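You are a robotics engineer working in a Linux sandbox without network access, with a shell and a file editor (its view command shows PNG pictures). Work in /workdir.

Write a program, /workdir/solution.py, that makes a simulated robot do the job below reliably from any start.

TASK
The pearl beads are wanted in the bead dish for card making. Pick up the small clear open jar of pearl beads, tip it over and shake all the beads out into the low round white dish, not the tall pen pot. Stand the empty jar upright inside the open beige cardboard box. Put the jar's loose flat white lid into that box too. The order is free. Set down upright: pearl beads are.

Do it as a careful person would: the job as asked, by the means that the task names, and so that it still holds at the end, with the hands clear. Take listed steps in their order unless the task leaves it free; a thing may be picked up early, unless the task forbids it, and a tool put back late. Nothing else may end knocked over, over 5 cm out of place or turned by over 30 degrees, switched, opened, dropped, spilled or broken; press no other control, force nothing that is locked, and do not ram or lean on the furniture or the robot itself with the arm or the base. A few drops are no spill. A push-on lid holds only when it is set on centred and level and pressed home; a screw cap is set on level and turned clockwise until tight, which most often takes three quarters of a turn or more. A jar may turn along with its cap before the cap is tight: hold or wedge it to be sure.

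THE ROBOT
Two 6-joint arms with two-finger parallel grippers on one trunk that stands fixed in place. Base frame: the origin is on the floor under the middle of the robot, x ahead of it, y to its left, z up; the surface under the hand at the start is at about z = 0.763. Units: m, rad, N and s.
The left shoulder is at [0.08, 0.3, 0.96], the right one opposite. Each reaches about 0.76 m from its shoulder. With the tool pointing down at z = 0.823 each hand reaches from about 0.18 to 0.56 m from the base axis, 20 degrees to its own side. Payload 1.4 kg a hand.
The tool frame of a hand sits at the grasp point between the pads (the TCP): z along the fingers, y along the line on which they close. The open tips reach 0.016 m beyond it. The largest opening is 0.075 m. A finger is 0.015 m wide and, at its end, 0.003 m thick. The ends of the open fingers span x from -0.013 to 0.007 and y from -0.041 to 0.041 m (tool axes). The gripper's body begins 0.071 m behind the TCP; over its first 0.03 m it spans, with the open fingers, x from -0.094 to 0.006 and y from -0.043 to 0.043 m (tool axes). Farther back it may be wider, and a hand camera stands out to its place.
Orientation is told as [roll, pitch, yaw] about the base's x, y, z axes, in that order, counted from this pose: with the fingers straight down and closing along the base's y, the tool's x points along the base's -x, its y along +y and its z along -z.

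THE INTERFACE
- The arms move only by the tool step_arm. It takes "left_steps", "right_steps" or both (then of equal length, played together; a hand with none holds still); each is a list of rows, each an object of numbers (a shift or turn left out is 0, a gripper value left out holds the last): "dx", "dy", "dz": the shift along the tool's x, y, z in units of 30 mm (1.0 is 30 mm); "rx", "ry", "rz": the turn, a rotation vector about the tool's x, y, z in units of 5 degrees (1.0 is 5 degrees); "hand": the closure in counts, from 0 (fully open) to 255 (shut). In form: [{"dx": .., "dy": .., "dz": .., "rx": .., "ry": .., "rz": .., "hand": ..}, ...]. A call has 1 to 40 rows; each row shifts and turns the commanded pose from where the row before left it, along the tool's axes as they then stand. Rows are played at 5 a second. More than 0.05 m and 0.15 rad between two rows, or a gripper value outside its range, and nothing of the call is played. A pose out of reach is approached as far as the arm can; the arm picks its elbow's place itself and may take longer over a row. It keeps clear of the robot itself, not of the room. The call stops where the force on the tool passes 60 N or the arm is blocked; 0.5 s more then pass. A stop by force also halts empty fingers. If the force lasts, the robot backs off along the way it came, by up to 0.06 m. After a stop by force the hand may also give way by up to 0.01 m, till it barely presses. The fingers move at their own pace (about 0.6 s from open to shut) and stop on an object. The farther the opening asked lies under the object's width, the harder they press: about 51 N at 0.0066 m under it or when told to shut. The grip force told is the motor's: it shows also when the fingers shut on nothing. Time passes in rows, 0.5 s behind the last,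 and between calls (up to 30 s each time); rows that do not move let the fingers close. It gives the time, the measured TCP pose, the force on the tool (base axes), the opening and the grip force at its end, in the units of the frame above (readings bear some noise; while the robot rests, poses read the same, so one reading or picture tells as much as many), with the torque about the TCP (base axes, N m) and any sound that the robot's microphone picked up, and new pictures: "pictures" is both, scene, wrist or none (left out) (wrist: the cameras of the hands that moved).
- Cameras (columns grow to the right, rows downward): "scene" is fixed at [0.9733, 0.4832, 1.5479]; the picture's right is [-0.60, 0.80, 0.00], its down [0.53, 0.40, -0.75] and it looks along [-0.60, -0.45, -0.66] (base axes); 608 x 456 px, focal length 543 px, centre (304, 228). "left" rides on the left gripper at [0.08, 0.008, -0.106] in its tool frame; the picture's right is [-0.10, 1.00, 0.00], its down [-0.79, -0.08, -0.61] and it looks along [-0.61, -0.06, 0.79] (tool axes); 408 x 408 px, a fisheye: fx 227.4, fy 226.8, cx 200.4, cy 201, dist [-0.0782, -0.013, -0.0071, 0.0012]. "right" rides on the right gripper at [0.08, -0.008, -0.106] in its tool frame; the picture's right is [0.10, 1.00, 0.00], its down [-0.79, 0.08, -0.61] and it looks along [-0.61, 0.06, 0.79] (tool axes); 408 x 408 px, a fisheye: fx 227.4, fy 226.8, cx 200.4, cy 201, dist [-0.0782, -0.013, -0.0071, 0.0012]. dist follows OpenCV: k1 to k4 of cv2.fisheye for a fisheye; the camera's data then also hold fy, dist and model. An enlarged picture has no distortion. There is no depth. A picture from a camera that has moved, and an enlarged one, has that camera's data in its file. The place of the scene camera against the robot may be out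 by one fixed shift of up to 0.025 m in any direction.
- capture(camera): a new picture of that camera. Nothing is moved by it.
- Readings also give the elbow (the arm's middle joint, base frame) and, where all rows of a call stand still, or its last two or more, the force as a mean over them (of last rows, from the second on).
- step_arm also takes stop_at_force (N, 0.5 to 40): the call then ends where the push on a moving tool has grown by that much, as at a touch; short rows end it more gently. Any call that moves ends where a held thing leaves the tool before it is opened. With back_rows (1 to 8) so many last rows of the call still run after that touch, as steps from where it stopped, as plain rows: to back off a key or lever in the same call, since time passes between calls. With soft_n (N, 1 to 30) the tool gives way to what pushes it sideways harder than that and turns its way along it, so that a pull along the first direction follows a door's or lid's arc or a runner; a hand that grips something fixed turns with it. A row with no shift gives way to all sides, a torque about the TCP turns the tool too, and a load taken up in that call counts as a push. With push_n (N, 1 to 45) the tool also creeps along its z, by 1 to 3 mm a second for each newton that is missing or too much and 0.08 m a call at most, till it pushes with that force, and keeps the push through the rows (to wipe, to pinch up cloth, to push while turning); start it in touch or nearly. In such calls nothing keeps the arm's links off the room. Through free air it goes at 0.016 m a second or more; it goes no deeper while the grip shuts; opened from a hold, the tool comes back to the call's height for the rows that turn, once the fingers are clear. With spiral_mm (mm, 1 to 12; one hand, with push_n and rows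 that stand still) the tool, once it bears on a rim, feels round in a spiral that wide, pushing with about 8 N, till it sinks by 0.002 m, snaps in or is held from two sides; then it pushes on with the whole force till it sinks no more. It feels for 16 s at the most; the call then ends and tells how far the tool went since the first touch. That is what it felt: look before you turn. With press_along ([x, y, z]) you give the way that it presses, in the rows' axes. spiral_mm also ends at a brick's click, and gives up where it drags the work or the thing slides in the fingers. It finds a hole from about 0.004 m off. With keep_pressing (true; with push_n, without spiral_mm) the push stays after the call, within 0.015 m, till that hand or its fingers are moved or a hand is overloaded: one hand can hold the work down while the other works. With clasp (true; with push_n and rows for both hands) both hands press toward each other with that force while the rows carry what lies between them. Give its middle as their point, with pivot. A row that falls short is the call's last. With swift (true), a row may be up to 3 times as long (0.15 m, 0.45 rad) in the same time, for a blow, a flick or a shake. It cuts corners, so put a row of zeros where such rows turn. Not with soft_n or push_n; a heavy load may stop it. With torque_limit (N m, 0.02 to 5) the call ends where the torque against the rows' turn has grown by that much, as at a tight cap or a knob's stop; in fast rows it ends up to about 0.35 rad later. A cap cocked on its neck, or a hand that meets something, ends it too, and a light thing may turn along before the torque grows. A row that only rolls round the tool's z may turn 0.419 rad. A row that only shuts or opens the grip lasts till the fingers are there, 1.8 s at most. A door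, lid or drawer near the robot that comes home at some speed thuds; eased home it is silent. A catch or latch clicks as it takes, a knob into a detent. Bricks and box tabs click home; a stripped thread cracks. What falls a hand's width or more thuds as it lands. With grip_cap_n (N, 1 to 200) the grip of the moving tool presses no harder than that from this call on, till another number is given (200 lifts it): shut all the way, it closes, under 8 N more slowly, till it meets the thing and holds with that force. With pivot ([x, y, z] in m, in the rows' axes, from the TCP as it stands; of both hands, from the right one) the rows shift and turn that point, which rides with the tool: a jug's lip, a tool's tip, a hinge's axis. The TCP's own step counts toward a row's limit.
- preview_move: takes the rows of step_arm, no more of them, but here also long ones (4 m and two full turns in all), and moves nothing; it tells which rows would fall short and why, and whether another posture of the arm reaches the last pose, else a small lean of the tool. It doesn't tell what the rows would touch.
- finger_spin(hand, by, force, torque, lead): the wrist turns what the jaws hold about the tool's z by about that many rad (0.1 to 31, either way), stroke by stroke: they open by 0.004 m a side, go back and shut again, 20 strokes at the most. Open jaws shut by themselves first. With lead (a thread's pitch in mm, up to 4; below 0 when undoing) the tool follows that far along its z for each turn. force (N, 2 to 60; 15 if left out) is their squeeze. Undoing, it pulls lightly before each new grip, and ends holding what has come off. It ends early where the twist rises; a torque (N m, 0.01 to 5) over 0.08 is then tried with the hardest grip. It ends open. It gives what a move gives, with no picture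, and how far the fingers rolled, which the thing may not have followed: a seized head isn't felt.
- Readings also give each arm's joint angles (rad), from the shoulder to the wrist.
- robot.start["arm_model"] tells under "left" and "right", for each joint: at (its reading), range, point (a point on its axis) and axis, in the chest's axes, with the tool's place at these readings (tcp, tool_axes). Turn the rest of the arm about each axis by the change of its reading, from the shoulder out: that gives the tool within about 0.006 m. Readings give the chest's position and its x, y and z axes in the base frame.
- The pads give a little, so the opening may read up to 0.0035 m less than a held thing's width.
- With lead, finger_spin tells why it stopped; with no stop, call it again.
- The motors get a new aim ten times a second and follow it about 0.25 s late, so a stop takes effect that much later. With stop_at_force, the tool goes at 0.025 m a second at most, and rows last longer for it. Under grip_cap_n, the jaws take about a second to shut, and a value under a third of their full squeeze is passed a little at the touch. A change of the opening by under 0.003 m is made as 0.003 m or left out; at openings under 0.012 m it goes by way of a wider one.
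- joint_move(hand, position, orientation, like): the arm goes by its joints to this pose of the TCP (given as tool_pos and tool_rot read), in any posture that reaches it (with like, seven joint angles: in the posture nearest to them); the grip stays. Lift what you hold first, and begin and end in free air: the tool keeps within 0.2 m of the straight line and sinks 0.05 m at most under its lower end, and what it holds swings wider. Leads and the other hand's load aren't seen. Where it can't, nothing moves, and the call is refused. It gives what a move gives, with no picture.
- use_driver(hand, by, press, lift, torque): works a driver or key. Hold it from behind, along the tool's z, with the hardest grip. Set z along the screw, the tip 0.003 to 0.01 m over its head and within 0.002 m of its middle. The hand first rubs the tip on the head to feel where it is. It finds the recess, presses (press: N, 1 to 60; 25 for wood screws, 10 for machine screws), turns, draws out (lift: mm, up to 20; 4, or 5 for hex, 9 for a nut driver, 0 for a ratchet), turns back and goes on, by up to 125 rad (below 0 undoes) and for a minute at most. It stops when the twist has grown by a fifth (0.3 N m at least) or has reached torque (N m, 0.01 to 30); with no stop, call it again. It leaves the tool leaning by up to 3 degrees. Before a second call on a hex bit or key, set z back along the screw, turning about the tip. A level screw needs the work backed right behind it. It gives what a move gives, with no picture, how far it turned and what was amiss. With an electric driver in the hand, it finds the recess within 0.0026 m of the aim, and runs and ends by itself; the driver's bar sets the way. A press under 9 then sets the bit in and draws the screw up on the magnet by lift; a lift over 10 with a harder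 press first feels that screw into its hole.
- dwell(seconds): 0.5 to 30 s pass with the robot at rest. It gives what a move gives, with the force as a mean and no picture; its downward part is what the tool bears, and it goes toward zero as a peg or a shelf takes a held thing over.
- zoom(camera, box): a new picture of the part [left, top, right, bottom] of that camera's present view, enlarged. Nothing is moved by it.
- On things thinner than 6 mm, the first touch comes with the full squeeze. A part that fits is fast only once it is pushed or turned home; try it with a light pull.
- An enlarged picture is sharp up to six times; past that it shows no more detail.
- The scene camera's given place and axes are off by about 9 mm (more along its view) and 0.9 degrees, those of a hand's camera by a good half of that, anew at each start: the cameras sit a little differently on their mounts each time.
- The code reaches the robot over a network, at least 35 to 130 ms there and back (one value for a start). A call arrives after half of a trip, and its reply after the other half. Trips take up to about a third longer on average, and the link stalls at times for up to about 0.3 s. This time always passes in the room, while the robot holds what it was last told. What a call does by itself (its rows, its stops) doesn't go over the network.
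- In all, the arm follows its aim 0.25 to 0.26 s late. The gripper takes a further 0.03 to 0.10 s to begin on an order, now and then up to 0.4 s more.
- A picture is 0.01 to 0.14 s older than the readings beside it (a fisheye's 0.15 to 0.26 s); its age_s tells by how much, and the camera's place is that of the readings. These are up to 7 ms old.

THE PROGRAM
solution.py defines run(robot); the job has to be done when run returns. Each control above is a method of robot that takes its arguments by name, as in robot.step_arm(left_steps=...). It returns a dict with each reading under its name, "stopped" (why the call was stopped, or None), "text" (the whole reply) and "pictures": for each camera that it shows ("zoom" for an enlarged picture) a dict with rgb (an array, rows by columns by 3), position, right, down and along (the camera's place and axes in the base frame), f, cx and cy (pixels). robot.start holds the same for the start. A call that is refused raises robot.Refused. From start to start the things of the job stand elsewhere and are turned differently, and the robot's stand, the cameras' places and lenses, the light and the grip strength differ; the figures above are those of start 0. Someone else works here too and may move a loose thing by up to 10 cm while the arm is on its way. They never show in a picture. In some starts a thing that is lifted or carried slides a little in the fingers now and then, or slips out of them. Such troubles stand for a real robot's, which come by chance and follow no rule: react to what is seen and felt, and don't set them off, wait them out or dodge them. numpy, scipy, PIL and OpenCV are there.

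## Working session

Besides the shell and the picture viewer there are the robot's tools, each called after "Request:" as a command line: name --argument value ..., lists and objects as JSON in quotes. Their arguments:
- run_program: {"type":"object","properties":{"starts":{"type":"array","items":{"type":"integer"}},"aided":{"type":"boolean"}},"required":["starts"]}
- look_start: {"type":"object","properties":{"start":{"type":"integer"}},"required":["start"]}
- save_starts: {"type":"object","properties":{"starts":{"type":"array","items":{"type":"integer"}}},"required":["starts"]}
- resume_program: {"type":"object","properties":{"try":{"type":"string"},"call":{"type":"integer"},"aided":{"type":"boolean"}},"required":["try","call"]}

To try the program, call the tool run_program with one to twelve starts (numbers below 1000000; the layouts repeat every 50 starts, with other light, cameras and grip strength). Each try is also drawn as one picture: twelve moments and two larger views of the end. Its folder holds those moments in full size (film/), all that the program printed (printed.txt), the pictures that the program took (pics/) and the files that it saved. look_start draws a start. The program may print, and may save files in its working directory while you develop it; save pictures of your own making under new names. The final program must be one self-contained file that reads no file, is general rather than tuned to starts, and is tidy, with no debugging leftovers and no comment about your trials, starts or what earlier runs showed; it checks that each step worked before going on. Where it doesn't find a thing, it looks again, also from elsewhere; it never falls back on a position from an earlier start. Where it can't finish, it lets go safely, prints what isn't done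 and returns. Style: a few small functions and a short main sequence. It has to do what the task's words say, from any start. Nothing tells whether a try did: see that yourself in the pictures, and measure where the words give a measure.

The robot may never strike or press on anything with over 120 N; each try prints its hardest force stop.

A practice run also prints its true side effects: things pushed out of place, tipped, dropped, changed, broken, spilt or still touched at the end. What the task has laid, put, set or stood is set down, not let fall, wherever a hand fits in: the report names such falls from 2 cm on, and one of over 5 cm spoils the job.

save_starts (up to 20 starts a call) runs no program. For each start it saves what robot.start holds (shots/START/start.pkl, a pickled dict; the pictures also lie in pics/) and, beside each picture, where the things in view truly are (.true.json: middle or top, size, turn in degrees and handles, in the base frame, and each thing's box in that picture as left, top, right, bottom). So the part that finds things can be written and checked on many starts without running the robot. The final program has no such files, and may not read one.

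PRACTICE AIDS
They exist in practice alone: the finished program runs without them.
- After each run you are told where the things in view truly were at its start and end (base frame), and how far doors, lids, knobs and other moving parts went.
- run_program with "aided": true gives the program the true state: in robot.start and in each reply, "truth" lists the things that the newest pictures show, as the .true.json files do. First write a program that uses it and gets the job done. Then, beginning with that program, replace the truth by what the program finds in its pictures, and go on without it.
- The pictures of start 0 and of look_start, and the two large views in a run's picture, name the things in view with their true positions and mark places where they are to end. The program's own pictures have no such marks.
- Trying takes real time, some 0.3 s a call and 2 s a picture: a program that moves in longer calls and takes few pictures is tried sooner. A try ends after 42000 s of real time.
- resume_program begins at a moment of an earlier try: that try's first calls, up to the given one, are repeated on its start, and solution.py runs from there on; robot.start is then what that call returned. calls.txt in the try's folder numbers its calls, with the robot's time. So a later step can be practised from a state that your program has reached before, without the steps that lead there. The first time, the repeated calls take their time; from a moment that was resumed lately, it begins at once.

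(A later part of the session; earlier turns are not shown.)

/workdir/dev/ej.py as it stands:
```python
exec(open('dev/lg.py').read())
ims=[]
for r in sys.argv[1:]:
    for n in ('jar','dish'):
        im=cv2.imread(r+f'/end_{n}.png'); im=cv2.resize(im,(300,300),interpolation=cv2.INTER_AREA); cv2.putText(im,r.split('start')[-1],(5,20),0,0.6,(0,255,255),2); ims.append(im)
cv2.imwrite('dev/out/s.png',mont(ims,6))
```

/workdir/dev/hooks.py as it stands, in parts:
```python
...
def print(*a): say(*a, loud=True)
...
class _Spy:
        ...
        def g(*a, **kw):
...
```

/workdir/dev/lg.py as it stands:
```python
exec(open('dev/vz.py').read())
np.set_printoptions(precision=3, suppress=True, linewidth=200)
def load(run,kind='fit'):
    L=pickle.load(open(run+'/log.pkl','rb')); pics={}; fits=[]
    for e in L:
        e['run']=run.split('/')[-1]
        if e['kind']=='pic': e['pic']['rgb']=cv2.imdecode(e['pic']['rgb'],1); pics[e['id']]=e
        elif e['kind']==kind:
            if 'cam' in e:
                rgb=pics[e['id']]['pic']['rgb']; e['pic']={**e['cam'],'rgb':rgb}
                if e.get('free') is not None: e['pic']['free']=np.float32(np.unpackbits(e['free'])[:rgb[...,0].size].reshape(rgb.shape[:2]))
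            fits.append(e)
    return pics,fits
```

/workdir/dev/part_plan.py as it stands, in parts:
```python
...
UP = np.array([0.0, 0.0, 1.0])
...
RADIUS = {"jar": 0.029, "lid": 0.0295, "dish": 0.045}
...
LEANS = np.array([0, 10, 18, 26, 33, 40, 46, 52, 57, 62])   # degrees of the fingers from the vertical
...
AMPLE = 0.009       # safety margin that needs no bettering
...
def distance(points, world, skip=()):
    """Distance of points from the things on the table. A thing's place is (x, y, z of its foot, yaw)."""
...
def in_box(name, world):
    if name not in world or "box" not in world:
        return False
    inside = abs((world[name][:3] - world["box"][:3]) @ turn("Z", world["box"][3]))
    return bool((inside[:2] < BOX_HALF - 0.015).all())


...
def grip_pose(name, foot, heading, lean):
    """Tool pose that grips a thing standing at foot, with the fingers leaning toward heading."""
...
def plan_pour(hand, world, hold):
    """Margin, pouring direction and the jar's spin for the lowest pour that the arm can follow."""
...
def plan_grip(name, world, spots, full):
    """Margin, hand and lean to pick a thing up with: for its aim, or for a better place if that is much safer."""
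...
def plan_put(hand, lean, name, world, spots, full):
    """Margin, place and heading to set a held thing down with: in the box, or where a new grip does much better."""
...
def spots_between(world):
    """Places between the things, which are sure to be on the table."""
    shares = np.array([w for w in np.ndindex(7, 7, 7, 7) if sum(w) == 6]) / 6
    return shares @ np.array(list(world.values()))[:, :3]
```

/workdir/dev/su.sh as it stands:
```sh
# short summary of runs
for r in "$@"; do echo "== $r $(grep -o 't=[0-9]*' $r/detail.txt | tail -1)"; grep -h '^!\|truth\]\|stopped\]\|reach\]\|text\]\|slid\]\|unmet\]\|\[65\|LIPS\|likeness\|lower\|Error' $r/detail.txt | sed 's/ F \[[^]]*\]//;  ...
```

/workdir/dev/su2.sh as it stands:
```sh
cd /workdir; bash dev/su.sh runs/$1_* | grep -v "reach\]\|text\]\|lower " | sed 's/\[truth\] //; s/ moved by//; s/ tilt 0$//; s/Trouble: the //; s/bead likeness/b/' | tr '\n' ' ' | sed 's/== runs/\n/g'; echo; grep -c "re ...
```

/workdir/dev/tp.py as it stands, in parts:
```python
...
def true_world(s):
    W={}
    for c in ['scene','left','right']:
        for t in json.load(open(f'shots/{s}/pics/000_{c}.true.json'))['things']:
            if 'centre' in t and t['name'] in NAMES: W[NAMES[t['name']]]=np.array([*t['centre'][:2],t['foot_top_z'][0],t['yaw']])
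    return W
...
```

```bash
cd /workdir && cat dev/tp2.py; cat dev/hdr.py | head -30; time python dev/tp2.py 2>&1 | cut -c1-170 | head -45
```

```text
import sys; sys.path.insert(0,'dev')
from tp import *
def sim(s):
    W=true_world(s); spots=spots_between(W); t0=time.time(); o=f'{s:2d}'; full=True
    for k in range(7):
        name='lid' if not in_box('lid',W) else 'jar'
        if name=='jar' and in_box('jar',W): break
        m,h,l=plan_grip(name,W,spots,full); o+=f' | {name} {h[0]}{LEANS[l]} {m*1000:.0f}'
        if name=='jar' and full:
            pm,tw,sp=plan_pour(h,W,grip_pose('jar',np.zeros(3),0,LEANS[l]))
            if LEANS[l]>55 and pm>0:
                lip=pour_poses(W,grip_pose('jar',np.zeros(3),0,LEANS[l]),tw,sp)[2][:,0]
                full=False; o+=f' POUR {pm*1000:.0f} tw{tw} sp{(sp+180)%360-180:.0f} lip{np.round((lip[[18,22,26]]-0.046)*1000).astype(int)}'
        m,spot,hd=plan_put(h,l,name,W,spots,full); W[name]=np.r_[spot,0]
        o+=f" {'box' if in_box(name,W) else 'tab'} {m*1000:.0f}"
    return o+' %.0fs'%(time.time()-t0)
if __name__=='__main__':
    from multiprocessing import Pool
    for o in Pool(2).imap(sim,[int(a) for a in sys.argv[1:]] or range(40)): print(o)
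HAND='left'; HOLD=(np.array([0.0044740826745420965, 0.0, 0.043343240840395314]),np.array([[-0.5412498564116109, -0.0034263662909517364, 0.8408548346465345], [0.001763049157309152, 0.9999848754557875, 0.005209656163545566], [-0.8408599672906776, 0.004302194058115772, -0.5412356294020255]])); DISH=np.array([0.5318769443215591, 0.310913903941678, 0.759850414846384, 0.0]); BOX=np.array([0.594, -0.162, 0.758, 123.0])
CAMERR= [[-0.00869266904095, -0.005447635915771091, -0.0021143583303015532], [-0.005644439211711143, 0.002259706043637917, 0.0035547326079020196]]
 0 | lid r26 21 box 22 | jar l57 16 POUR 20 tw-80.42577211490817 sp10 lip[14 16 43] box 10 5s
 1 | lid r46 17 box 18 | jar l57 16 POUR 18 tw89.82380744947467 sp-20 lip[15 22 46] tab 18 | jar r33 17 box 18 8s
 2 | lid l33 21 box 22 | jar l57 16 POUR 19 tw-75.75012597307445 sp15 lip[15 18 45] box 11 8s
 3 | lid r33 21 box 21 | jar l57 16 POUR 20 tw99.33141052529378 sp-10 lip[14 16 43] box 11 6s
 4 | lid r33 21 box 21 | jar l57 16 POUR 18 tw69.6126121265554 sp-20 lip[15 22 46] box 11 5s
 5 | lid r46 18 box 19 | jar l57 16 POUR 19 tw90.98735810808174 sp-15 lip[15 18 45] box 12 5s
 6 | lid r18 12 box 12 | jar l57 16 POUR 19 tw-109.95902767478066 sp15 lip[15 18 45] tab 18 | jar r33 17 box 18 6s
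 7 | lid r26 21 box 21 | jar l57 16 POUR 19 tw61.50500418619633 sp-15 lip[15 18 45] tab 18 | jar r10 20 box 21 8s
 8 | lid r26 21 box 21 | jar l57 16 POUR 20 tw-100.26830579801023 sp10 lip[14 16 43] tab 18 | jar r18 21 box 21 7s
 9 | lid r46 11 box 12 | jar l57 16 POUR 20 tw-78.35104320152833 sp10 lip[14 16 43] tab 14 | jar r33 13 box 14 5s
10 | lid r33 21 box 21 | jar l57 16 POUR 19 tw-93.99047434305899 sp15 lip[15 18 45] box 10 5s
11 | lid r46 17 box 18 | jar l57 16 POUR 20 tw102.13255735489454 sp-10 lip[14 16 43] box 12 5s
12 | lid r26 21 box 21 | jar l57 16 POUR 20 tw77.52830244339077 sp-10 lip[14 16 43] tab 18 | jar r10 20 box 21 9s
13 | lid r26 17 box 17 | jar l57 16 POUR 20 tw77.9141563920375 sp-10 lip[14 16 43] tab 17 | jar r52 16 box 17 6s
14 | lid r26 18 box 19 | jar l57 16 POUR 19 tw83.4333325355762 sp-15 lip[15 18 45] box 10 4s
15 | lid r33 21 box 21 | jar l57 16 POUR 20 tw88.44035173773338 sp-10 lip[14 16 43] box 11 6s
16 | lid r40 16 box 17 | jar l57 16 POUR 19 tw84.66586631336287 sp-15 lip[15 18 45] tab 16 | jar r46 15 box 16 5s
17 | lid r18 21 box 21 | jar l57 16 POUR 19 tw68.165087136344 sp-15 lip[15 18 45] tab 18 | jar r10 20 box 20 8s
18 | lid r33 21 box 22 | jar l57 16 POUR 19 tw86.3076375752365 sp-15 lip[15 18 45] tab 18 | jar r10 21 box 21 7s
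19 | lid r33 21 box 22 | jar l57 16 POUR 20 tw77.7431155917849 sp-10 lip[14 16 43] box 11 6s
20 | lid r18 21 box 21 | jar l57 16 POUR 19 tw-100.44055910310266 sp15 lip[15 18 45] box 15 6s
21 | lid r26 15 box 21 | jar l57 16 POUR 20 tw70.42251079397883 sp-10 lip[14 16 43] box 10 7s
22 | lid l40 19 box 19 | jar l57 16 POUR 20 tw93.26203347739676 sp-10 lip[14 16 43] box 11 6s
23 | lid r40 15 box 16 | jar l57 16 POUR 19 tw88.96646456829576 sp-15 lip[15 18 45] tab 18 | jar r33 18 box 18 6s
24 | lid r26 9 box 9 | jar l57 16 POUR 18 tw100.81013901959872 sp-20 lip[15 22 46] tab 13 | jar r57 12 box 13 5s
25 | lid r26 17 box 17 | jar l57 16 POUR 20 tw75.77223931940254 sp-10 lip[14 16 43] tab 17 | jar r52 16 box 17 6s
26 | lid r46 6 box 7 | jar l57 16 POUR 18 tw-86.33443300609046 sp20 lip[15 22 46] tab 8 | jar r33 7 box 8 7s
27 | lid r26 21 box 21 | jar r57 6 tab 18 | jar l57 16 POUR 20 tw80.31764899835184 sp-10 lip[14 16 43] tab 18 | jar r18 21 box 21 14s
28 | lid r33 19 box 20 | jar l57 16 POUR 18 tw98.9643607478548 sp-20 lip[15 22 46] box 11 5s
29 | lid r40 18 box 19 | jar l57 16 POUR 19 tw83.22771639062017 sp-15 lip[15 18 45] box 9 5s
30 | lid r33 19 box 20 | jar l57 16 POUR 17 tw77.3000270406881 sp-25 lip[15 25 56] tab 18 | jar r26 19 box 19 6s
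31 | lid r26 21 box 21 | jar l57 16 POUR 19 tw67.96195998269746 sp-15 lip[15 18 45] box 9 6s
32 | lid r33 6 box 6 | jar l57 13 POUR 14 tw-92.98496020464333 sp35 lip[17 36 62] tab 5 | jar r57 4 box 5 6s
33 | lid r26 21 box 22 | jar l57 12 POUR 19 tw79.82828783461292 sp-15 lip[15 18 45] box 11 6s
34 | lid r26 21 box 21 | jar r57 16 POUR 18 tw-59.994616791916506 sp20 lip[15 22 46] box 14 5s
35 | lid r40 18 box 19 | jar l57 16 POUR 19 tw-88.60002471514774 sp15 lip[15 18 45] box 9 5s
36 | lid r33 20 box 21 | jar l62 3 POUR 22 tw-89.1250163489018 sp10 lip[14 12 30] box 5 8s
37 | lid r33 8 box 9 | jar l57 16 POUR 19 tw-91.54375765146715 sp15 lip[15 18 45] tab 10 | jar r57 8 box 10 7s
38 | lid r33 21 box 21 | jar l57 16 POUR 17 tw-97.45069889360205 sp25 lip[15 25 56] tab 18 | jar r18 20 box 20 7s
39 | lid r26 19 box 20 | jar r52 16 tab 18 | jar l57 16 POUR 17 tw73.39051738740478 sp-25 lip[15 25 56] tab 18 | jar r26 19 box 19 15s
real	2m18.608s
user	3m48.140s
sys	0m31.960s
```

```bash
cd /workdir && cat dev/tp.py | head -20; cat > dev/tp4.py <<'E'
import os; os.environ['OMP_NUM_THREADS']='1'; os.environ['OPENBLAS_NUM_THREADS']='1'
import sys; sys.path.insert(0,'dev')
from tp import *
WS=[true_world(s) for s in range(40)]
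def gaps(W):
    return {a+'-'+b: float(distance(W[a][:3]+0.005*UP,{b:W[b]})-RADIUS[a])*(-1 if b=='box' and in_box(a,W) else 1) for a,b in (('lid','jar'),('lid','dish'),('lid','box'),('jar','dish'),('jar','box'),('dish','box'))}
G=[gaps(W) for W in WS]; MIN={k:min(g[k] for g in G) for k in G[0]}
def world(seed):
    r=np.random.default_rng(seed); ok=[i for i in range(40) if i!=34]
    while True:
        W={n:WS[r.choice(ok)][n]+np.r_[r.normal(size=2)*0.015,0,0] for n in WS[0]}
        for n in W: W[n][2]=0.76
        W['box'][3]=r.uniform(0,180); g=gaps(W)
        if all(g[k]>0.02 for k in g) and not any(in_box(n,W) for n in RADIUS): return W
def sim(s):
    W=world(s); spots=spots_between(W); o=f'{s:2d} '+' '.join(f'{n[0]}{np.round(W[n][[0,1,3] if n=="box" else [0,1]],2).tolist()}' for n in W).replace(', ',','); full=True; worst=1
    for k in range(7):
        name='lid' if not in_box('lid',W) else 'jar'
        if name=='jar' and in_box('jar',W): break
        m,h,l=plan_grip(name,W,spots,full); o+=f' | {name} {h[0]}{LEANS[l]} {m*1000:.0f}'; worst=min(worst,m)
        if m<-0.008: break
        if name=='jar' and full:
            hold=grip_pose('jar',np.zeros(3),0,LEANS[l]); pm=plan_pour(h,W,hold)[0]
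            if pm>=AMPLE or pm+0.004>=plan_put(h,l,'jar',W,spots,True)[0]: full=False; o+=f' POUR {pm*1000:.0f}'; worst=min(worst,pm)
        m,spot,hd=plan_put(h,l,name,W,spots,full); W[name]=np.r_[spot,0]; worst=min(worst,m)
        o+=f" {'box' if in_box(name,W) else 'tab'} {m*1000:.0f}"
    else: worst=-1
    return worst,o
if __name__=='__main__':
    print({k:np.round(np.sort([g[k] for g in G])[:4]*1000).astype(int).tolist() for k in MIN})
    from multiprocessing import Pool
    ws=[]
    for w,o in Pool(2).imap(sim,range(int(sys.argv[1]),int(sys.argv[2]))):
        ws.append(w)
        if w<0.003: print(o[:260],flush=True)
    print(np.round(np.percentile(ws,[2,5,10,25,50])*1000))
E
timeout 570 python dev/tp4.py 0 130
```

```text
import sys,json,time; sys.path.insert(0,'dev')
from part_plan import *
NAMES={'pearl beads jar':'jar','bead dish':'dish','jar lid':'lid','card box':'box'}
def true_world(s):
    W={}
    for c in ['scene','left','right']:
        for t in json.load(open(f'shots/{s}/pics/000_{c}.true.json'))['things']:
            if 'centre' in t and t['name'] in NAMES: W[NAMES[t['name']]]=np.array([*t['centre'][:2],t['foot_top_z'][0],t['yaw']])
    return W
if __name__=='__main__':
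  for s in range(40):
    W=true_world(s); t0=time.time(); o=f'{s:2d} lid:'
    spots,rb=rate_box('lid',W); best=None
    for h in BASES:
        m,_=rate_grips(h,'lid',[W['lid']],W); c=np.minimum(m,rb[h][0])-2e-5*LEANS; i,j=np.unravel_index(c.argmax(),c.shape)
        o+=f' {h[0]} {c.max()*1000:4.0f}@{LEANS[j]:2d} (pick {m.max()*1000:3.0f} put {rb[h][0].max()*1000:3.0f})'
        if best is None or rb[h][0].max()>best[0]: best=(rb[h][0].max(),spots[rb[h][0].max(1).argmax()])
    W['lid']=np.array([*best[1],0]); o+=' | jar'
    spots,rb=rate_box('jar',W)
    for h in BASES:
{'lid-jar': [26, 31, 32, 37], 'lid-dish': [34, 35, 44, 53], 'lid-box': [32, 103, 104, 107], 'jar-dish': [52, 143, 151, 152], 'jar-box': [22, 35, 40, 46], 'dish-box': [160, 182, 194, 202]}
104 j[0.74,-0.1] d[0.63,0.2] l[0.46,0.04] b[0.55,-0.16,11.93] | lid r18 17 box 18 | jar r57 -7 tab 14 | jar l57 13 POUR 14 box 11
[ 5.  9. 10. 11. 15.]
```

Request:
run_program --starts '[324,326,332,336,337,309,306,327,339,334,333,321]' --aided true

```text
start 324: the program ran to its end; ended at 345 s after 227 calls; force stops 0; side effects: none; picture: runs/033_start324/film.png
truly, at the start (base frame, m): pearl beads jar middle [0.454, -0.005, 0.787], turned -36.0 degrees; bead dish middle [0.531, 0.373, 0.777], turned -25.0 degrees; card box top [0.661, -0.126, 0.756], turned -99.0 degrees; jar lid middle [0.437, 0.122, 0.76], turned -85.0 degrees; card box middle [0.661, -0.126, 0.784], turned -99.0 degrees; cover of the winter card middle [0.707, 0.328, 0.758], turned to -0.0 degrees (shut 0.0, open 170.0); craft mat middle [0.757, 0.353, 0.756], turned -85.0 degrees; gift tag middle [0.75, 0.175, 0.764], turned -118.0 degrees; paper sheet middle [0.614, 0.596, 0.756], its own corners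 [[0.582, 0.72, 0.755], [0.487, 0.617, 0.755], [0.647, 0.472, 0.758], [0.741, 0.575, 0.758]], 100% lying open; paper sheet middle [0.617, 0.601, 0.756], its own corners [[0.581, 0.724, 0.755], [0.489, 0.619, 0.755], [0.652, 0.477, 0.758], [0.744, 0.582, 0.758]], 100% lying open; gift tag middle [0.741, 0.488, 0.767], turned -71.0 degrees; press cover plate middle [0.824, -0.333, 0.797], turned to 0.0 degrees (shut 0.0, open 108.0); press bed middle [0.827, -0.331, 0.789], slid to 0.0 (shut 0.0, open 0.25)
truly, at the end (base frame, m): pearl beads jar middle [0.697, -0.137, 0.791], turned -38.0 degrees; bead dish middle [0.531, 0.373, 0.777], turned -25.0 degrees; card box top [0.66, -0.129, 0.756], turned -100.0 degrees; jar lid middle [0.636, -0.113, 0.764], turned -141.0 degrees; card box middle [0.66, -0.129, 0.784], turned -100.0 degrees
truly, parts that move: cover of the winter card turns from 0 (shut) to 170 (open) degrees: -0 at the start, -0 to -0 on the way, -0 at the end; press cover plate turns from 0 (shut) to 108 (open) degrees: 0 at the start, 0 to 0 on the way, 0 at the end; press bed slides from 0 (shut) to 250 (open) mm: 0 at the start, 0 to 0 on the way, 0 at the end; press crank turns from 0 (shut) to 1800 (open) degrees: 0 at the start, 0 to 0 on the way, 0 at the end; roller bearings slides from 0 (shut) to 3 (open) mm: -0 at the start, -0 to -0 on the way, -0 at the end; press roller turns from 0 (shut) to 360 (open) degrees: -0 at the start, -0 to -0 on the way, -0 at the end; floating hinge of the press cover slides from 0 (shut) to 1 (open) mm: -0.3 at the start, -0.3 to -0.3 on the way, -0.3 at the end
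#14 Trouble: the lid stands elsewhere
#80 Trouble: the jar slipped
#123 Trouble: the arm can't follow this pour

start 326: the program ran to its end; ended at 270 s after 175 calls; force stops 0; side effects: none; picture: runs/033_start326/film.png
truly, at the start (base frame, m): pearl beads jar middle [0.568, 0.025, 0.782], turned 91.0 degrees; bead dish middle [0.564, 0.35, 0.772], turned -90.0 degrees; card box top [0.681, -0.157, 0.75], turned -59.0 degrees; jar lid middle [0.499, 0.102, 0.755], turned -94.0 degrees; card box middle [0.681, -0.157, 0.779], turned -59.0 degrees; cover of the winter card middle [0.799, 0.261, 0.753], turned to -0.0 degrees (shut 0.0, open 170.0); press cover plate middle [0.806, -0.41, 0.791], turned to 0.0 degrees (shut 0.0, open 108.0); press bed middle [0.809, -0.409, 0.784], slid to 0.0 (shut 0.0, open 0.25)
truly, at the end (base frame, m): pearl beads jar middle [0.637, -0.177, 0.786], turned 87.0 degrees; bead dish middle [0.564, 0.35, 0.772], turned -90.0 degrees; card box top [0.683, -0.158, 0.75], turned -58.0 degrees; jar lid middle [0.701, -0.184, 0.759], turned -157.0 degrees; card box middle [0.683, -0.158, 0.779], turned -58.0 degrees
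truly, parts that move: cover of the winter card turns from 0 (shut) to 170 (open) degrees: -0 at the start, -0 to -0 on the way, -0 at the end; press cover plate turns from 0 (shut) to 108 (open) degrees: 0 at the start, 0 to 0 on the way, 0 at the end; press bed slides from 0 (shut) to 250 (open) mm: 0 at the start, 0 to 0 on the way, 0 at the end; press crank turns from 0 (shut) to 1800 (open) degrees: 0 at the start, 0 to 0 on the way, 0 at the end; press roller turns from 0 (shut) to 360 (open) degrees: -0 at the start, -0 to -0 on the way, -0 at the end; floating hinge of the press cover slides from 0 (shut) to 1 (open) mm: -0.3 at the start, -0.3 to -0.3 on the way, -0.3 at the end; roller bearings slides from 0 (shut) to 3 (open) mm: -0 at the start, -0 to -0 on the way, -0 at the end
#14 Trouble: no safe grip on the lid

start 332: the program ran to its end; ended at 246 s after 162 calls; force stops 0; side effects: none; picture: runs/033_start332/film.png
truly, at the start (base frame, m): pearl beads jar middle [0.61, -0.029, 0.791], turned 56.0 degrees; bead dish middle [0.628, 0.2, 0.781], turned -120.0 degrees; card box top [0.708, -0.186, 0.76], turned 90.0 degrees; jar lid middle [0.513, 0.088, 0.764], turned -94.0 degrees; card box middle [0.708, -0.186, 0.788], turned 90.0 degrees; cover of the winter card middle [0.812, 0.247, 0.762], turned to -0.0 degrees (shut 0.0, open 170.0); press cover plate middle [0.82, -0.424, 0.801], turned to 0.0 degrees (shut 0.0, open 108.0)
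truly, at the end (base frame, m): pearl beads jar middle [0.666, -0.201, 0.795], turned 10.0 degrees; bead dish middle [0.628, 0.2, 0.781], turned -120.0 degrees; card box top [0.708, -0.186, 0.76], turned 90.0 degrees; jar lid middle [0.722, -0.173, 0.768], turned -123.0 degrees; card box middle [0.708, -0.186, 0.788], turned 90.0 degrees
truly, parts that move: cover of the winter card turns from 0 (shut) to 170 (open) degrees: -0 at the start, -0 to -0 on the way, -0 at the end; press cover plate turns from 0 (shut) to 108 (open) degrees: 0 at the start, 0 to 0 on the way, 0 at the end; press bed slides from 0 (shut) to 250 (open) mm: 0 at the start, 0 to 0 on the way, 0 at the end; press crank turns from 0 (shut) to 1800 (open) degrees: 0 at the start, 0 to 0 on the way, 0 at the end; press roller turns from 0 (shut) to 360 (open) degrees: -0 at the start, -0 to -0 on the way, -0 at the end; floating hinge of the press cover slides from 0 (shut) to 1 (open) mm: -0.3 at the start, -0.3 to -0.3 on the way, -0.3 at the end; roller bearings slides from 0 (shut) to 3 (open) mm: -0 at the start, -0 to -0 on the way, -0 at the end

start 336: the program ran to its end; ended at 453 s after 288 calls; force stops 0; side effects: none; picture: runs/033_start336/film.png
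truly, at the start (base frame, m): pearl beads jar middle [0.703, -0.009, 0.794], turned 40.0 degrees; bead dish middle [0.42, 0.255, 0.784], turned -113.0 degrees; card box top [0.48, -0.193, 0.762], turned 30.0 degrees; jar lid middle [0.447, 0.121, 0.767], turned -92.0 degrees; card box middle [0.48, -0.193, 0.791], turned 30.0 degrees; cover of the winter card middle [0.74, 0.291, 0.764], turned to -0.0 degrees (shut 0.0, open 170.0); press cover plate middle [0.771, -0.38, 0.803], turned to 0.0 degrees (shut 0.0, open 108.0); press bed middle [0.774, -0.379, 0.795], slid to 0.0 (shut 0.0, open 0.25); paper sheet middle [0.683, 0.568, 0.762], its own corners [[0.667, 0.696, 0.761], [0.56, 0.606, 0.761], [0.7, 0.441, 0.764], [0.806, 0.531, 0.764]], 100% lying open; gift tag middle [0.763, 0.134, 0.77], turned -126.0 degrees; craft mat middle [0.793, 0.309, 0.762], turned -92.0 degrees; paper sheet middle [0.686, 0.573, 0.763], its own corners [[0.667, 0.7, 0.761], [0.563, 0.607, 0.761], [0.705, 0.446, 0.764], [0.81, 0.538, 0.764]], 100% lying open; gift tag middle [0.795, 0.445, 0.773], turned -78.0 degrees
truly, at the end (base frame, m): pearl beads jar middle [0.456, -0.148, 0.798], turned -86.0 degrees; bead dish middle [0.42, 0.255, 0.784], turned -113.0 degrees; card box top [0.481, -0.193, 0.762], turned 30.0 degrees; jar lid middle [0.502, -0.209, 0.771], turned -128.0 degrees; card box middle [0.481, -0.193, 0.791], turned 30.0 degrees
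truly, parts that move: cover of the winter card turns from 0 (shut) to 170 (open) degrees: -0 at the start, -0 to -0 on the way, -0 at the end; press cover plate turns from 0 (shut) to 108 (open) degrees: 0 at the start, 0 to 0 on the way, 0 at the end; press bed slides from 0 (shut) to 250 (open) mm: 0 at the start, 0 to 0 on the way, 0 at the end; press crank turns from 0 (shut) to 1800 (open) degrees: 0 at the start, 0 to 0 on the way, 0 at the end; press roller turns from 0 (shut) to 360 (open) degrees: -0 at the start, -0 to -0 on the way, -0 at the end; roller bearings slides from 0 (shut) to 3 (open) mm: -0 at the start, -0 to -0 on the way, -0 at the end
#54 Trouble: no safe grip on the jar
#78 Trouble: the jar slipped
#100 Trouble: the jar slipped
#136 Trouble: the jar slipped
#158 Trouble: the jar slipped

start 337: the program ran to its end; ended at 266 s after 174 calls; force stops 0; side effects: none; picture: runs/033_start337/film.png
truly, at the start (base frame, m): pearl beads jar middle [0.424, 0.011, 0.801], turned 23.0 degrees; bead dish middle [0.513, 0.264, 0.791], turned -49.0 degrees; card box top [0.635, -0.052, 0.77], turned -86.0 degrees; jar lid middle [0.408, 0.187, 0.774], turned -83.0 degrees; card box middle [0.635, -0.052, 0.798], turned -86.0 degrees; cover of the winter card middle [0.672, 0.399, 0.772], turned to -0.0 degrees (shut 0.0, open 170.0); gift tag middle [0.719, 0.247, 0.778], turned -117.0 degrees; craft mat middle [0.722, 0.425, 0.77], turned -83.0 degrees; gift tag middle [0.703, 0.559, 0.78], turned -70.0 degrees; press cover plate middle [0.804, -0.259, 0.811], turned to 0.0 degrees (shut 0.0, open 108.0); gift tag middle [0.796, 0.284, 0.779], turned -124.0 degrees; press bed middle [0.806, -0.258, 0.803], slid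 to 0.0 (shut 0.0, open 0.25); paper sheet middle [0.575, 0.665, 0.77], its own corners [[0.539, 0.788, 0.768], [0.447, 0.683, 0.768], [0.61, 0.541, 0.771], [0.702, 0.646, 0.771]], 100% lying open; paper sheet middle [0.577, 0.67, 0.77], its own corners [[0.539, 0.792, 0.769], [0.449, 0.685, 0.769], [0.615, 0.547, 0.772], [0.704, 0.654, 0.772]], 100% lying open; gift tag middle [0.815, 0.352, 0.784], turned -119.0 degrees; gift tag middle [0.786, 0.498, 0.778], turned -63.0 degrees
truly, at the end (base frame, m): pearl beads jar middle [0.668, -0.041, 0.805], turned 49.0 degrees; bead dish middle [0.483, 0.329, 0.791], turned -48.0 degrees; card box top [0.635, -0.055, 0.77], turned -87.0 degrees; jar lid middle [0.584, -0.055, 0.778], turned -138.0 degrees; card box middle [0.635, -0.055, 0.798], turned -87.0 degrees; paper sheet middle [0.575, 0.665, 0.77], its own corners [[0.539, 0.788, 0.768], [0.447, 0.683, 0.768], [0.61, 0.541, 0.771], [0.702, 0.646, 0.771]], 100% lying open
truly, parts that move: cover of the winter card turns from 0 (shut) to 170 (open) degrees: -0 at the start, -0 to -0 on the way, -0 at the end; press cover plate turns from 0 (shut) to 108 (open) degrees: 0 at the start, 0 to 0 on the way, 0 at the end; press bed slides from 0 (shut) to 250 (open) mm: 0 at the start, 0 to 0 on the way, 0 at the end; press crank turns from 0 (shut) to 1800 (open) degrees: 0 at the start, 0 to 0 on the way, 0 at the end; press roller turns from 0 (shut) to 360 (open) degrees: -0 at the start, -0 to -0 on the way, -0 at the end; floating hinge of the press cover slides from 0 (shut) to 1 (open) mm: -0.3 at the start, -0.3 to -0.3 on the way, -0.3 at the end; roller bearings slides from 0 (shut) to 3 (open) mm: -0 at the start, -0 to -0 on the way, -0 at the end

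start 309: the program ran to its end; ended at 245 s after 164 calls; force stops 0; side effects: none; picture: runs/033_start309/film.png
truly, at the start (base frame, m): pearl beads jar middle [0.614, 0.075, 0.795], turned 4.0 degrees; bead dish middle [0.482, 0.387, 0.785], turned 61.0 degrees; card box top [0.621, -0.114, 0.763], turned -92.0 degrees; jar lid middle [0.441, 0.153, 0.768], turned -88.0 degrees; card box middle [0.621, -0.114, 0.792], turned -92.0 degrees; cover of the winter card middle [0.721, 0.344, 0.765], turned to -0.0 degrees (shut 0.0, open 170.0); gift tag middle [0.756, 0.189, 0.772], turned -122.0 degrees; craft mat middle [0.773, 0.366, 0.763], turned -88.0 degrees; press cover plate middle [0.802, -0.322, 0.804], turned to 0.0 degrees (shut 0.0, open 108.0); press bed middle [0.804, -0.321, 0.796], slid to 0.0 (shut 0.0, open 0.25); paper sheet middle [0.644, 0.617, 0.764], its own corners [[0.618, 0.743, 0.762], [0.518, 0.645, 0.762], [0.669, 0.491, 0.765], [0.769, 0.589, 0.765]], 100% lying open; paper sheet middle [0.646, 0.621, 0.764], its own corners [[0.618, 0.747, 0.762], [0.52, 0.647, 0.762], [0.675, 0.496, 0.765], [0.772, 0.596, 0.765]], 100% lying open; gift tag middle [0.764, 0.502, 0.774], turned -74.0 degrees
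truly, at the end (base frame, m): pearl beads jar middle [0.7, -0.126, 0.799], turned -52.0 degrees; bead dish middle [0.482, 0.387, 0.785], turned 61.0 degrees; card box top [0.628, -0.112, 0.763], turned -93.0 degrees; jar lid middle [0.61, -0.097, 0.772], turned -105.0 degrees; card box middle [0.628, -0.112, 0.792], turned -93.0 degrees
truly, parts that move: cover of the winter card turns from 0 (shut) to 170 (open) degrees: -0 at the start, -0 to -0 on the way, -0 at the end; press cover plate turns from 0 (shut) to 108 (open) degrees: 0 at the start, 0 to 0 on the way, 0 at the end; press bed slides from 0 (shut) to 250 (open) mm: 0 at the start, 0 to 0 on the way, 0 at the end; press crank turns from 0 (shut) to 1800 (open) degrees: 0 at the start, 0 to 0 on the way, 0 at the end; press roller turns from 0 (shut) to 360 (open) degrees: -0 at the start, -0 to -0 on the way, -0 at the end; floating hinge of the press cover slides from 0 (shut) to 1 (open) mm: -0.3 at the start, -0.3 to -0.3 on the way, -0.3 at the end; roller bearings slides from 0 (shut) to 3 (open) mm: -0 at the start, -0 to -0 on the way, -0 at the end

start 306: the program ran to its end; ended at 251 s after 172 calls; force stops 0; side effects: none; picture: runs/033_start306/film.png
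truly, at the start (base frame, m): pearl beads jar middle [0.564, -0.017, 0.788], turned 20.0 degrees; bead dish middle [0.407, 0.153, 0.778], turned 151.0 degrees; card box top [0.616, -0.23, 0.756], turned 104.0 degrees; jar lid middle [0.43, 0.046, 0.761], turned -93.0 degrees; card box middle [0.616, -0.23, 0.785], turned 104.0 degrees; paper sheet middle [0.677, 0.487, 0.757], its own corners [[0.664, 0.615, 0.755], [0.555, 0.528, 0.755], [0.69, 0.36, 0.758], [0.799, 0.447, 0.758]], 100% lying open; paper sheet middle [0.68, 0.492, 0.757], its own corners [[0.664, 0.619, 0.755], [0.557, 0.529, 0.755], [0.696, 0.364, 0.758], [0.803, 0.454, 0.758]], 100% lying open; cover of the winter card middle [0.727, 0.209, 0.758], turned to -0.0 degrees (shut 0.0, open 170.0); press cover plate middle [0.743, -0.462, 0.797], turned to 0.0 degrees (shut 0.0, open 108.0); press bed middle [0.745, -0.462, 0.789], slid to 0.0 (shut 0.0, open 0.25); gift tag middle [0.785, 0.361, 0.767], turned -80.0 degrees; craft mat middle [0.781, 0.226, 0.756], turned -93.0 degrees; gift tag middle [0.747, 0.051, 0.765], turned -127.0 degrees
truly, at the end (base frame, m): pearl beads jar middle [0.661, -0.229, 0.792], turned -60.0 degrees; bead dish middle [0.464, 0.159, 0.778], turned 151.0 degrees; card box top [0.616, -0.231, 0.756], turned 104.0 degrees; jar lid middle [0.574, -0.238, 0.765], turned -154.0 degrees; card box middle [0.616, -0.231, 0.785], turned 104.0 degrees
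truly, parts that move: cover of the winter card turns from 0 (shut) to 170 (open) degrees: -0 at the start, -0 to -0 on the way, -0 at the end; press cover plate turns from 0 (shut) to 108 (open) degrees: 0 at the start, 0 to 0 on the way, 0 at the end; press bed slides from 0 (shut) to 250 (open) mm: 0 at the start, 0 to 0 on the way, 0 at the end; press crank turns from 0 (shut) to 1800 (open) degrees: 0 at the start, 0 to 0 on the way, 0 at the end; press roller turns from 0 (shut) to 360 (open) degrees: -0 at the start, -0 to -0 on the way, -0 at the end; floating hinge of the press cover slides from 0 (shut) to 1 (open) mm: -0.3 at the start, -0.3 to -0.3 on the way, -0.3 at the end; roller bearings slides from 0 (shut) to 3 (open) mm: -0 at the start, -0 to -0 on the way, -0 at the end

start 327: the program ran to its end; ended at 326 s after 210 calls; force stops 0; side effects: none; picture: runs/033_start327/film.png
truly, at the start (base frame, m): pearl beads jar middle [0.728, -0.089, 0.792], turned -33.0 degrees; bead dish middle [0.482, 0.228, 0.782], turned 21.0 degrees; card box top [0.529, -0.231, 0.76], turned 103.0 degrees; jar lid middle [0.5, 0.034, 0.765], turned -94.0 degrees; card box middle [0.529, -0.231, 0.789], turned 103.0 degrees; paper sheet middle [0.753, 0.472, 0.761], its own corners [[0.741, 0.6, 0.759], [0.631, 0.514, 0.759], [0.765, 0.344, 0.762], [0.875, 0.43, 0.762]], 100% lying open; paper sheet middle [0.756, 0.476, 0.761], its own corners [[0.742, 0.604, 0.76], [0.634, 0.515, 0.76], [0.771, 0.349, 0.763], [0.879, 0.437, 0.763]], 100% lying open; cover of the winter card middle [0.8, 0.193, 0.763], turned to -0.0 degrees (shut 0.0, open 170.0)
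truly, at the end (base frame, m): pearl beads jar middle [0.474, -0.248, 0.796], turned -18.0 degrees; bead dish middle [0.482, 0.228, 0.782], turned 21.0 degrees; card box top [0.53, -0.231, 0.76], turned 104.0 degrees; jar lid middle [0.554, -0.222, 0.769], turned 165.0 degrees; card box middle [0.53, -0.231, 0.789], turned 104.0 degrees
truly, parts that move: cover of the winter card turns from 0 (shut) to 170 (open) degrees: -0 at the start, -0 to -0 on the way, -0 at the end; press cover plate turns from 0 (shut) to 108 (open) degrees: 0 at the start, 0 to 0 on the way, 0 at the end; press bed slides from 0 (shut) to 250 (open) mm: 0 at the start, 0 to 0 on the way, 0 at the end; press crank turns from 0 (shut) to 1800 (open) degrees: 0 at the start, 0 to 0 on the way, 0 at the end

start 339: the program ran to its end; ended at 330 s after 216 calls; force stops 0; side effects: none; picture: runs/033_start339/film.png
truly, at the start (base frame, m): pearl beads jar middle [0.674, -0.06, 0.787], turned 21.0 degrees; bead dish middle [0.579, 0.155, 0.777], turned -101.0 degrees; card box top [0.42, -0.217, 0.756], turned -169.0 degrees; jar lid middle [0.465, 0.064, 0.76], turned -96.0 degrees; card box middle [0.42, -0.217, 0.784], turned -169.0 degrees; press cover plate middle [0.75, -0.46, 0.797], turned to 0.0 degrees (shut 0.0, open 108.0); press bed middle [0.752, -0.459, 0.789], slid to 0.0 (shut 0.0, open 0.25); cover of the winter card middle [0.77, 0.211, 0.758], turned to -0.0 degrees (shut 0.0, open 170.0); paper sheet middle [0.735, 0.492, 0.756], its own corners [[0.729, 0.62, 0.755], [0.615, 0.538, 0.755], [0.741, 0.363, 0.758], [0.855, 0.445, 0.758]], 100% lying open; paper sheet middle [0.738, 0.496, 0.756], its own corners [[0.729, 0.624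, 0.755], [0.618, 0.54, 0.755], [0.748, 0.368, 0.758], [0.859, 0.452, 0.758]], 100% lying open
truly, at the end (base frame, m): pearl beads jar middle [0.414, -0.164, 0.791], turned -74.0 degrees; bead dish middle [0.579, 0.155, 0.777], turned -101.0 degrees; card box top [0.42, -0.217, 0.756], turned -169.0 degrees; jar lid middle [0.43, -0.237, 0.764], turned -141.0 degrees; card box middle [0.42, -0.217, 0.784], turned -169.0 degrees
truly, parts that move: press cover plate turns from 0 (shut) to 108 (open) degrees: 0 at the start, 0 to 0 on the way, 0 at the end; press bed slides from 0 (shut) to 250 (open) mm: 0 at the start, 0 to 0 on the way, 0 at the end; cover of the winter card turns from 0 (shut) to 170 (open) degrees: -0 at the start, -0 to -0 on the way, -0 at the end; press crank turns from 0 (shut) to 1800 (open) degrees: 0 at the start, 0 to 0 on the way, 0 at the end
#167 Trouble: the jar is not where it was

start 334: the program ran to its end; ended at 190 s after 137 calls; force stops 0; side effects: none; picture: runs/033_start334/film.png
truly, at the start (base frame, m): pearl beads jar middle [0.416, -0.296, 0.794], turned -6.0 degrees; bead dish middle [0.484, -0.035, 0.784], turned 55.0 degrees; card box top [0.273, -0.495, 0.762], turned 118.0 degrees; jar lid middle [0.401, -0.176, 0.767], turned -129.0 degrees; card box middle [0.273, -0.495, 0.791], turned 118.0 degrees; gift tag middle [0.66, -0.358, 0.77], turned -163.0 degrees; cover of the winter card middle [0.737, -0.219, 0.764], turned to -0.0 degrees (shut 0.0, open 170.0); gift tag middle [0.74, -0.388, 0.771], turned -170.0 degrees; craft mat middle [0.79, -0.237, 0.762], turned -129.0 degrees; gift tag middle [0.803, -0.355, 0.776], turned -166.0 degrees
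truly, at the end (base frame, m): pearl beads jar middle [0.254, -0.539, 0.798], turned -76.0 degrees; bead dish middle [0.484, -0.035, 0.784], turned 55.0 degrees; card box top [0.273, -0.496, 0.762], turned 118.0 degrees; jar lid middle [0.296, -0.479, 0.771], turned 161.0 degrees; card box middle [0.273, -0.496, 0.791], turned 118.0 degrees; press cover plate middle [0.354, -0.771, 0.803], turned to 0.0 degrees (shut 0.0, open 108.0); press bed middle [0.357, -0.772, 0.795], slid to 0.0 (shut 0.0, open 0.25)
truly, parts that move: cover of the winter card turns from 0 (shut) to 170 (open) degrees: -0 at the start, -0 to -0 on the way, -0 at the end; press cover plate turns from 0 (shut) to 108 (open) degrees: 0 at the start, 0 to 0 on the way, 0 at the end; press bed slides from 0 (shut) to 250 (open) mm: 0 at the start, 0 to 0 on the way, 0 at the end; roller bearings slides from 0 (shut) to 3 (open) mm: -0 at the start, -0 to -0 on the way, -0 at the end; press roller turns from 0 (shut) to 360 (open) degrees: -0 at the start, -0 to -0 on the way, -0 at the end; press crank turns from 0 (shut) to 1800 (open) degrees: 0 at the start, 0 to 0 on the way, 0 at the end

start 333: the program ran to its end; ended at 254 s after 168 calls; force stops 0; side effects: none; picture: runs/033_start333/film.png
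truly, at the start (base frame, m): pearl beads jar middle [0.676, -0.028, 0.801], turned -67.0 degrees; bead dish middle [0.362, 0.262, 0.791], turned 67.0 degrees; card box top [0.477, -0.236, 0.769], turned -41.0 degrees; jar lid middle [0.423, 0.073, 0.774], turned -92.0 degrees; card box middle [0.477, -0.236, 0.798], turned -41.0 degrees; cover of the winter card middle [0.715, 0.245, 0.771], turned to -0.0 degrees (shut 0.0, open 170.0); paper sheet middle [0.656, 0.522, 0.769], its own corners [[0.639, 0.649, 0.768], [0.533, 0.558, 0.768], [0.673, 0.395, 0.771], [0.779, 0.485, 0.771]], 100% lying open; paper sheet middle [0.659, 0.526, 0.77], its own corners [[0.639, 0.653, 0.768], [0.535, 0.56, 0.768], [0.679, 0.399, 0.771], [0.783, 0.493, 0.771]], 100% lying open; press cover plate middle [0.751, -0.425, 0.81], turned to 0.0 degrees (shut 0.0, open 108.0); press bed middle [0.754, -0.424, 0.802], slid to 0.0 (shut 0.0, open 0.25); craft mat middle [0.768, 0.263, 0.769], turned -92.0 degrees; gift tag middle [0.768, 0.399, 0.78], turned -78.0 degrees; gift tag middle [0.739, 0.088, 0.777], turned -125.0 degrees
truly, at the end (base frame, m): pearl beads jar middle [0.442, -0.278, 0.805], turned -66.0 degrees; bead dish middle [0.362, 0.262, 0.791], turned 67.0 degrees; card box top [0.477, -0.236, 0.769], turned -41.0 degrees; jar lid middle [0.493, -0.216, 0.778], turned -162.0 degrees; card box middle [0.477, -0.236, 0.798], turned -41.0 degrees
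truly, parts that move: cover of the winter card turns from 0 (shut) to 170 (open) degrees: -0 at the start, -0 to -0 on the way, -0 at the end; press cover plate turns from 0 (shut) to 108 (open) degrees: 0 at the start, 0 to 0 on the way, 0 at the end; press bed slides from 0 (shut) to 250 (open) mm: 0 at the start, 0 to 0 on the way, 0 at the end; press crank turns from 0 (shut) to 1800 (open) degrees: 0 at the start, 0 to 0 on the way, 0 at the end; press roller turns from 0 (shut) to 360 (open) degrees: -0 at the start, -0 to -0 on the way, -0 at the end; floating hinge of the press cover slides from 0 (shut) to 1 (open) mm: -0.3 at the start, -0.3 to -0.3 on the way, -0.3 at the end; roller bearings slides from 0 (shut) to 3 (open) mm: -0 at the start, -0 to -0 on the way, -0 at the end

start 321: the program ran to its end; ended at 256 s after 161 calls; force stops 0; side effects: none; picture: runs/033_start321/film.png
truly, at the start (base frame, m): pearl beads jar middle [0.459, 0.022, 0.792], turned -109.0 degrees; bead dish middle [0.348, 0.241, 0.782], turned 137.0 degrees; card box top [0.391, -0.168, 0.761], turned -131.0 degrees; jar lid middle [0.433, 0.102, 0.765], turned -93.0 degrees; card box middle [0.391, -0.168, 0.789], turned -131.0 degrees; cover of the winter card middle [0.73, 0.265, 0.763], turned to -0.0 degrees (shut 0.0, open 170.0); press cover plate middle [0.747, -0.406, 0.802], turned to 0.0 degrees (shut 0.0, open 108.0); press bed middle [0.749, -0.405, 0.794], slid to 0.0 (shut 0.0, open 0.25); paper sheet middle [0.679, 0.544, 0.761], its own corners [[0.666, 0.672, 0.76], [0.557, 0.584, 0.76], [0.693, 0.416, 0.763], [0.801, 0.504, 0.763]], 100% lying open; paper sheet middle [0.682, 0.548, 0.761], its own corners [[0.666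, 0.676, 0.76], [0.559, 0.586, 0.76], [0.699, 0.421, 0.763], [0.805, 0.511, 0.763]], 100% lying open; craft mat middle [0.784, 0.282, 0.761], turned -93.0 degrees; gift tag middle [0.75, 0.108, 0.769], turned -127.0 degrees; gift tag middle [0.788, 0.418, 0.772], turned -80.0 degrees
truly, at the end (base frame, m): pearl beads jar middle [0.36, -0.138, 0.796], turned -118.0 degrees; bead dish middle [0.348, 0.241, 0.782], turned 137.0 degrees; card box top [0.392, -0.167, 0.761], turned -131.0 degrees; jar lid middle [0.414, -0.19, 0.769], turned -159.0 degrees; card box middle [0.392, -0.167, 0.789], turned -131.0 degrees
truly, parts that move: cover of the winter card turns from 0 (shut) to 170 (open) degrees: -0 at the start, -0 to -0 on the way, -0 at the end; press cover plate turns from 0 (shut) to 108 (open) degrees: 0 at the start, 0 to 0 on the way, 0 at the end; press bed slides from 0 (shut) to 250 (open) mm: 0 at the start, 0 to 0 on the way, 0 at the end
```

```bash
cd /workdir && bash dev/su2.sh 033; python dev/ej.py runs/033_*
```

```text
/033_start306 t=240 #16 dish [57,6,0] #102 b 0.15 #108 b 0.19 #109 LIPS [(100,-23,4,11),(114,-23,4,16),(130,-22,8,37)] #119 jar [4,-1,-2] #158 jar [2,1,-2] #159 jar [-7,-4,0] 
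/033_start309 t=235 #41 lid [-4,-1,0] #41 box [-3,-2,0] #99 b 0.8 #105 b 0.13 #106 LIPS [(98,-17,7,23),(113,-16,6,33),(128,-10,8,55)] #114 jar [3,0,-2] #150 lid [8,2,0] #150 box [8,2,0] #151 jar [1,1,-3] #152 jar [-2,-5,0] 
/033_start321 t=241 #100 b 0.15 #106 b 0.13 #107 LIPS [(101,-21,6,19),(116,-19,5,31),(131,-14,8,49)] #117 jar [1,0,-3] 
/033_start324 t=334 ! #14 lid stands elsewhere ! #80 jar slipped #89 jar [0,0,-3] #123 LIPS  ! #123 arm can't follow this pour #162 b 0.69 #168 b 0.14 #169 LIPS [(101,-21,4,27),(117,-21,2,41),(127,-16,0,57)] #177 jar [2,1,-3] #213 jar [-9,-2,0] #213 lid [-1,-3,0] #213 box [-1,-4,0] 
/033_start326 t=260 ! #14 Trouble: no safe grip on the lid #53 lid [-4,-6,0] #110 b 0.8 #116 b 0.16 #117 LIPS [(100,-20,2,17),(115,-20,-3,30),(130,-16,-3,49)] #163 jar [-4,3,0] 
/033_start327 t=317 #42 lid [-4,-1,0] #102 jar [-2,-2,0] #137 b 0.15 #143 b 0.14 #144 LIPS [(99,-21,0,11),(114,-23,4,19),(129,-21,6,41)] #155 jar [2,-1,-2] 
/033_start332 t=236 #23 lid [-2,2,1] #96 b 0.67 #102 b 0.14 #103 LIPS [(101,-22,0,24),(117,-25,-4,39),(132,-20,-8,58)] #112 jar [3,-1,-2] #150 jar [-2,-3,0] 
/033_start333 t=245 #104 b 0.17 #110 b 0.18 #111 LIPS [(100,-18,3,9),(115,-19,6,14),(130,-20,12,34)] #120 jar [2,-1,-2] 
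/033_start334 t=182 #107 b 0.17 #113 b 0.16 #114 LIPS [(101,-19,0,17),(116,-20,-2,29),(131,-16,-1,49)] #126 jar [-2,3,0] 
/033_start336 t=442 ! #54 Trouble: no safe grip on the jar #78 [stopped] stopped in row 12 (right hand): the held thing left the tool; the commanded pose is now the measured one ! #78 jar slipped ! #100 jar slipped #126 [unmet] pick [-2,1,-7] #135 jar [1,3,0] #136 [stopped] stopped in row 12 (left hand): the held thing left the tool; the commanded pose is now the measured one ! #136 jar slipped ! #158 jar slipped #224 b 0.98 #230 b 0.12 #231 LIPS [(99,-20,-3,16),(114,-19,-2,25),(129,-14,0,44)] #239 jar [2,-2,-3] 
/033_start337 t=243 #18 dish [-30,65,0] #101 b 0.85 #107 b 0.17 #108 LIPS [(98,-20,3,20),(113,-17,1,29),(128,-12,-2,52)] #116 jar [3,1,-2] #155 jar [-1,2,-2] #156 jar [-7,-2,0] #156 box [0,-3,0] 
/033_start339 t=320 #74 jar [-1,2,-2] #135 b 0.14 #141 b 0.13 #142 LIPS [(97,-19,-3,20),(113,-18,-6,28),(128,-15,-5,49)] #151 jar [1,-3,-3] #165 jar [-82,5,0] ! #167 jar is not where it was 
runs/033_start324/detail.txt:1 l 2/4/1; j -12/-1/5; j 7/3/4; l 1/3/3; j 6/0/4; j 10/3/6; l 3/4/3; j 2/-1/5; j 2/4/3; l 4/4/2; j 23/-1/5; j 7/-1/5; j 9/4/4; l 1/4/2; j 1/-1/3; j 2/4/2; l 1/4/1; j -2/0/2; j -7/-1/5; j -1/4/2; l 4/4/3; j -6/0/4; j 4/4/3; l 4/3/3; j -15/-1/4; j 3/3/2; l 2/3/1; j 3/3/3; l 2/4/1; j 26/-1/5; j 36/-1/4; j -1/-2/7; j 2/4/1; l 2/4/1; j 12/-1/5; j 8/4/4; l 3/4/3; j 1/0/4; j 6/-1/5; j 2/4/2; 
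```

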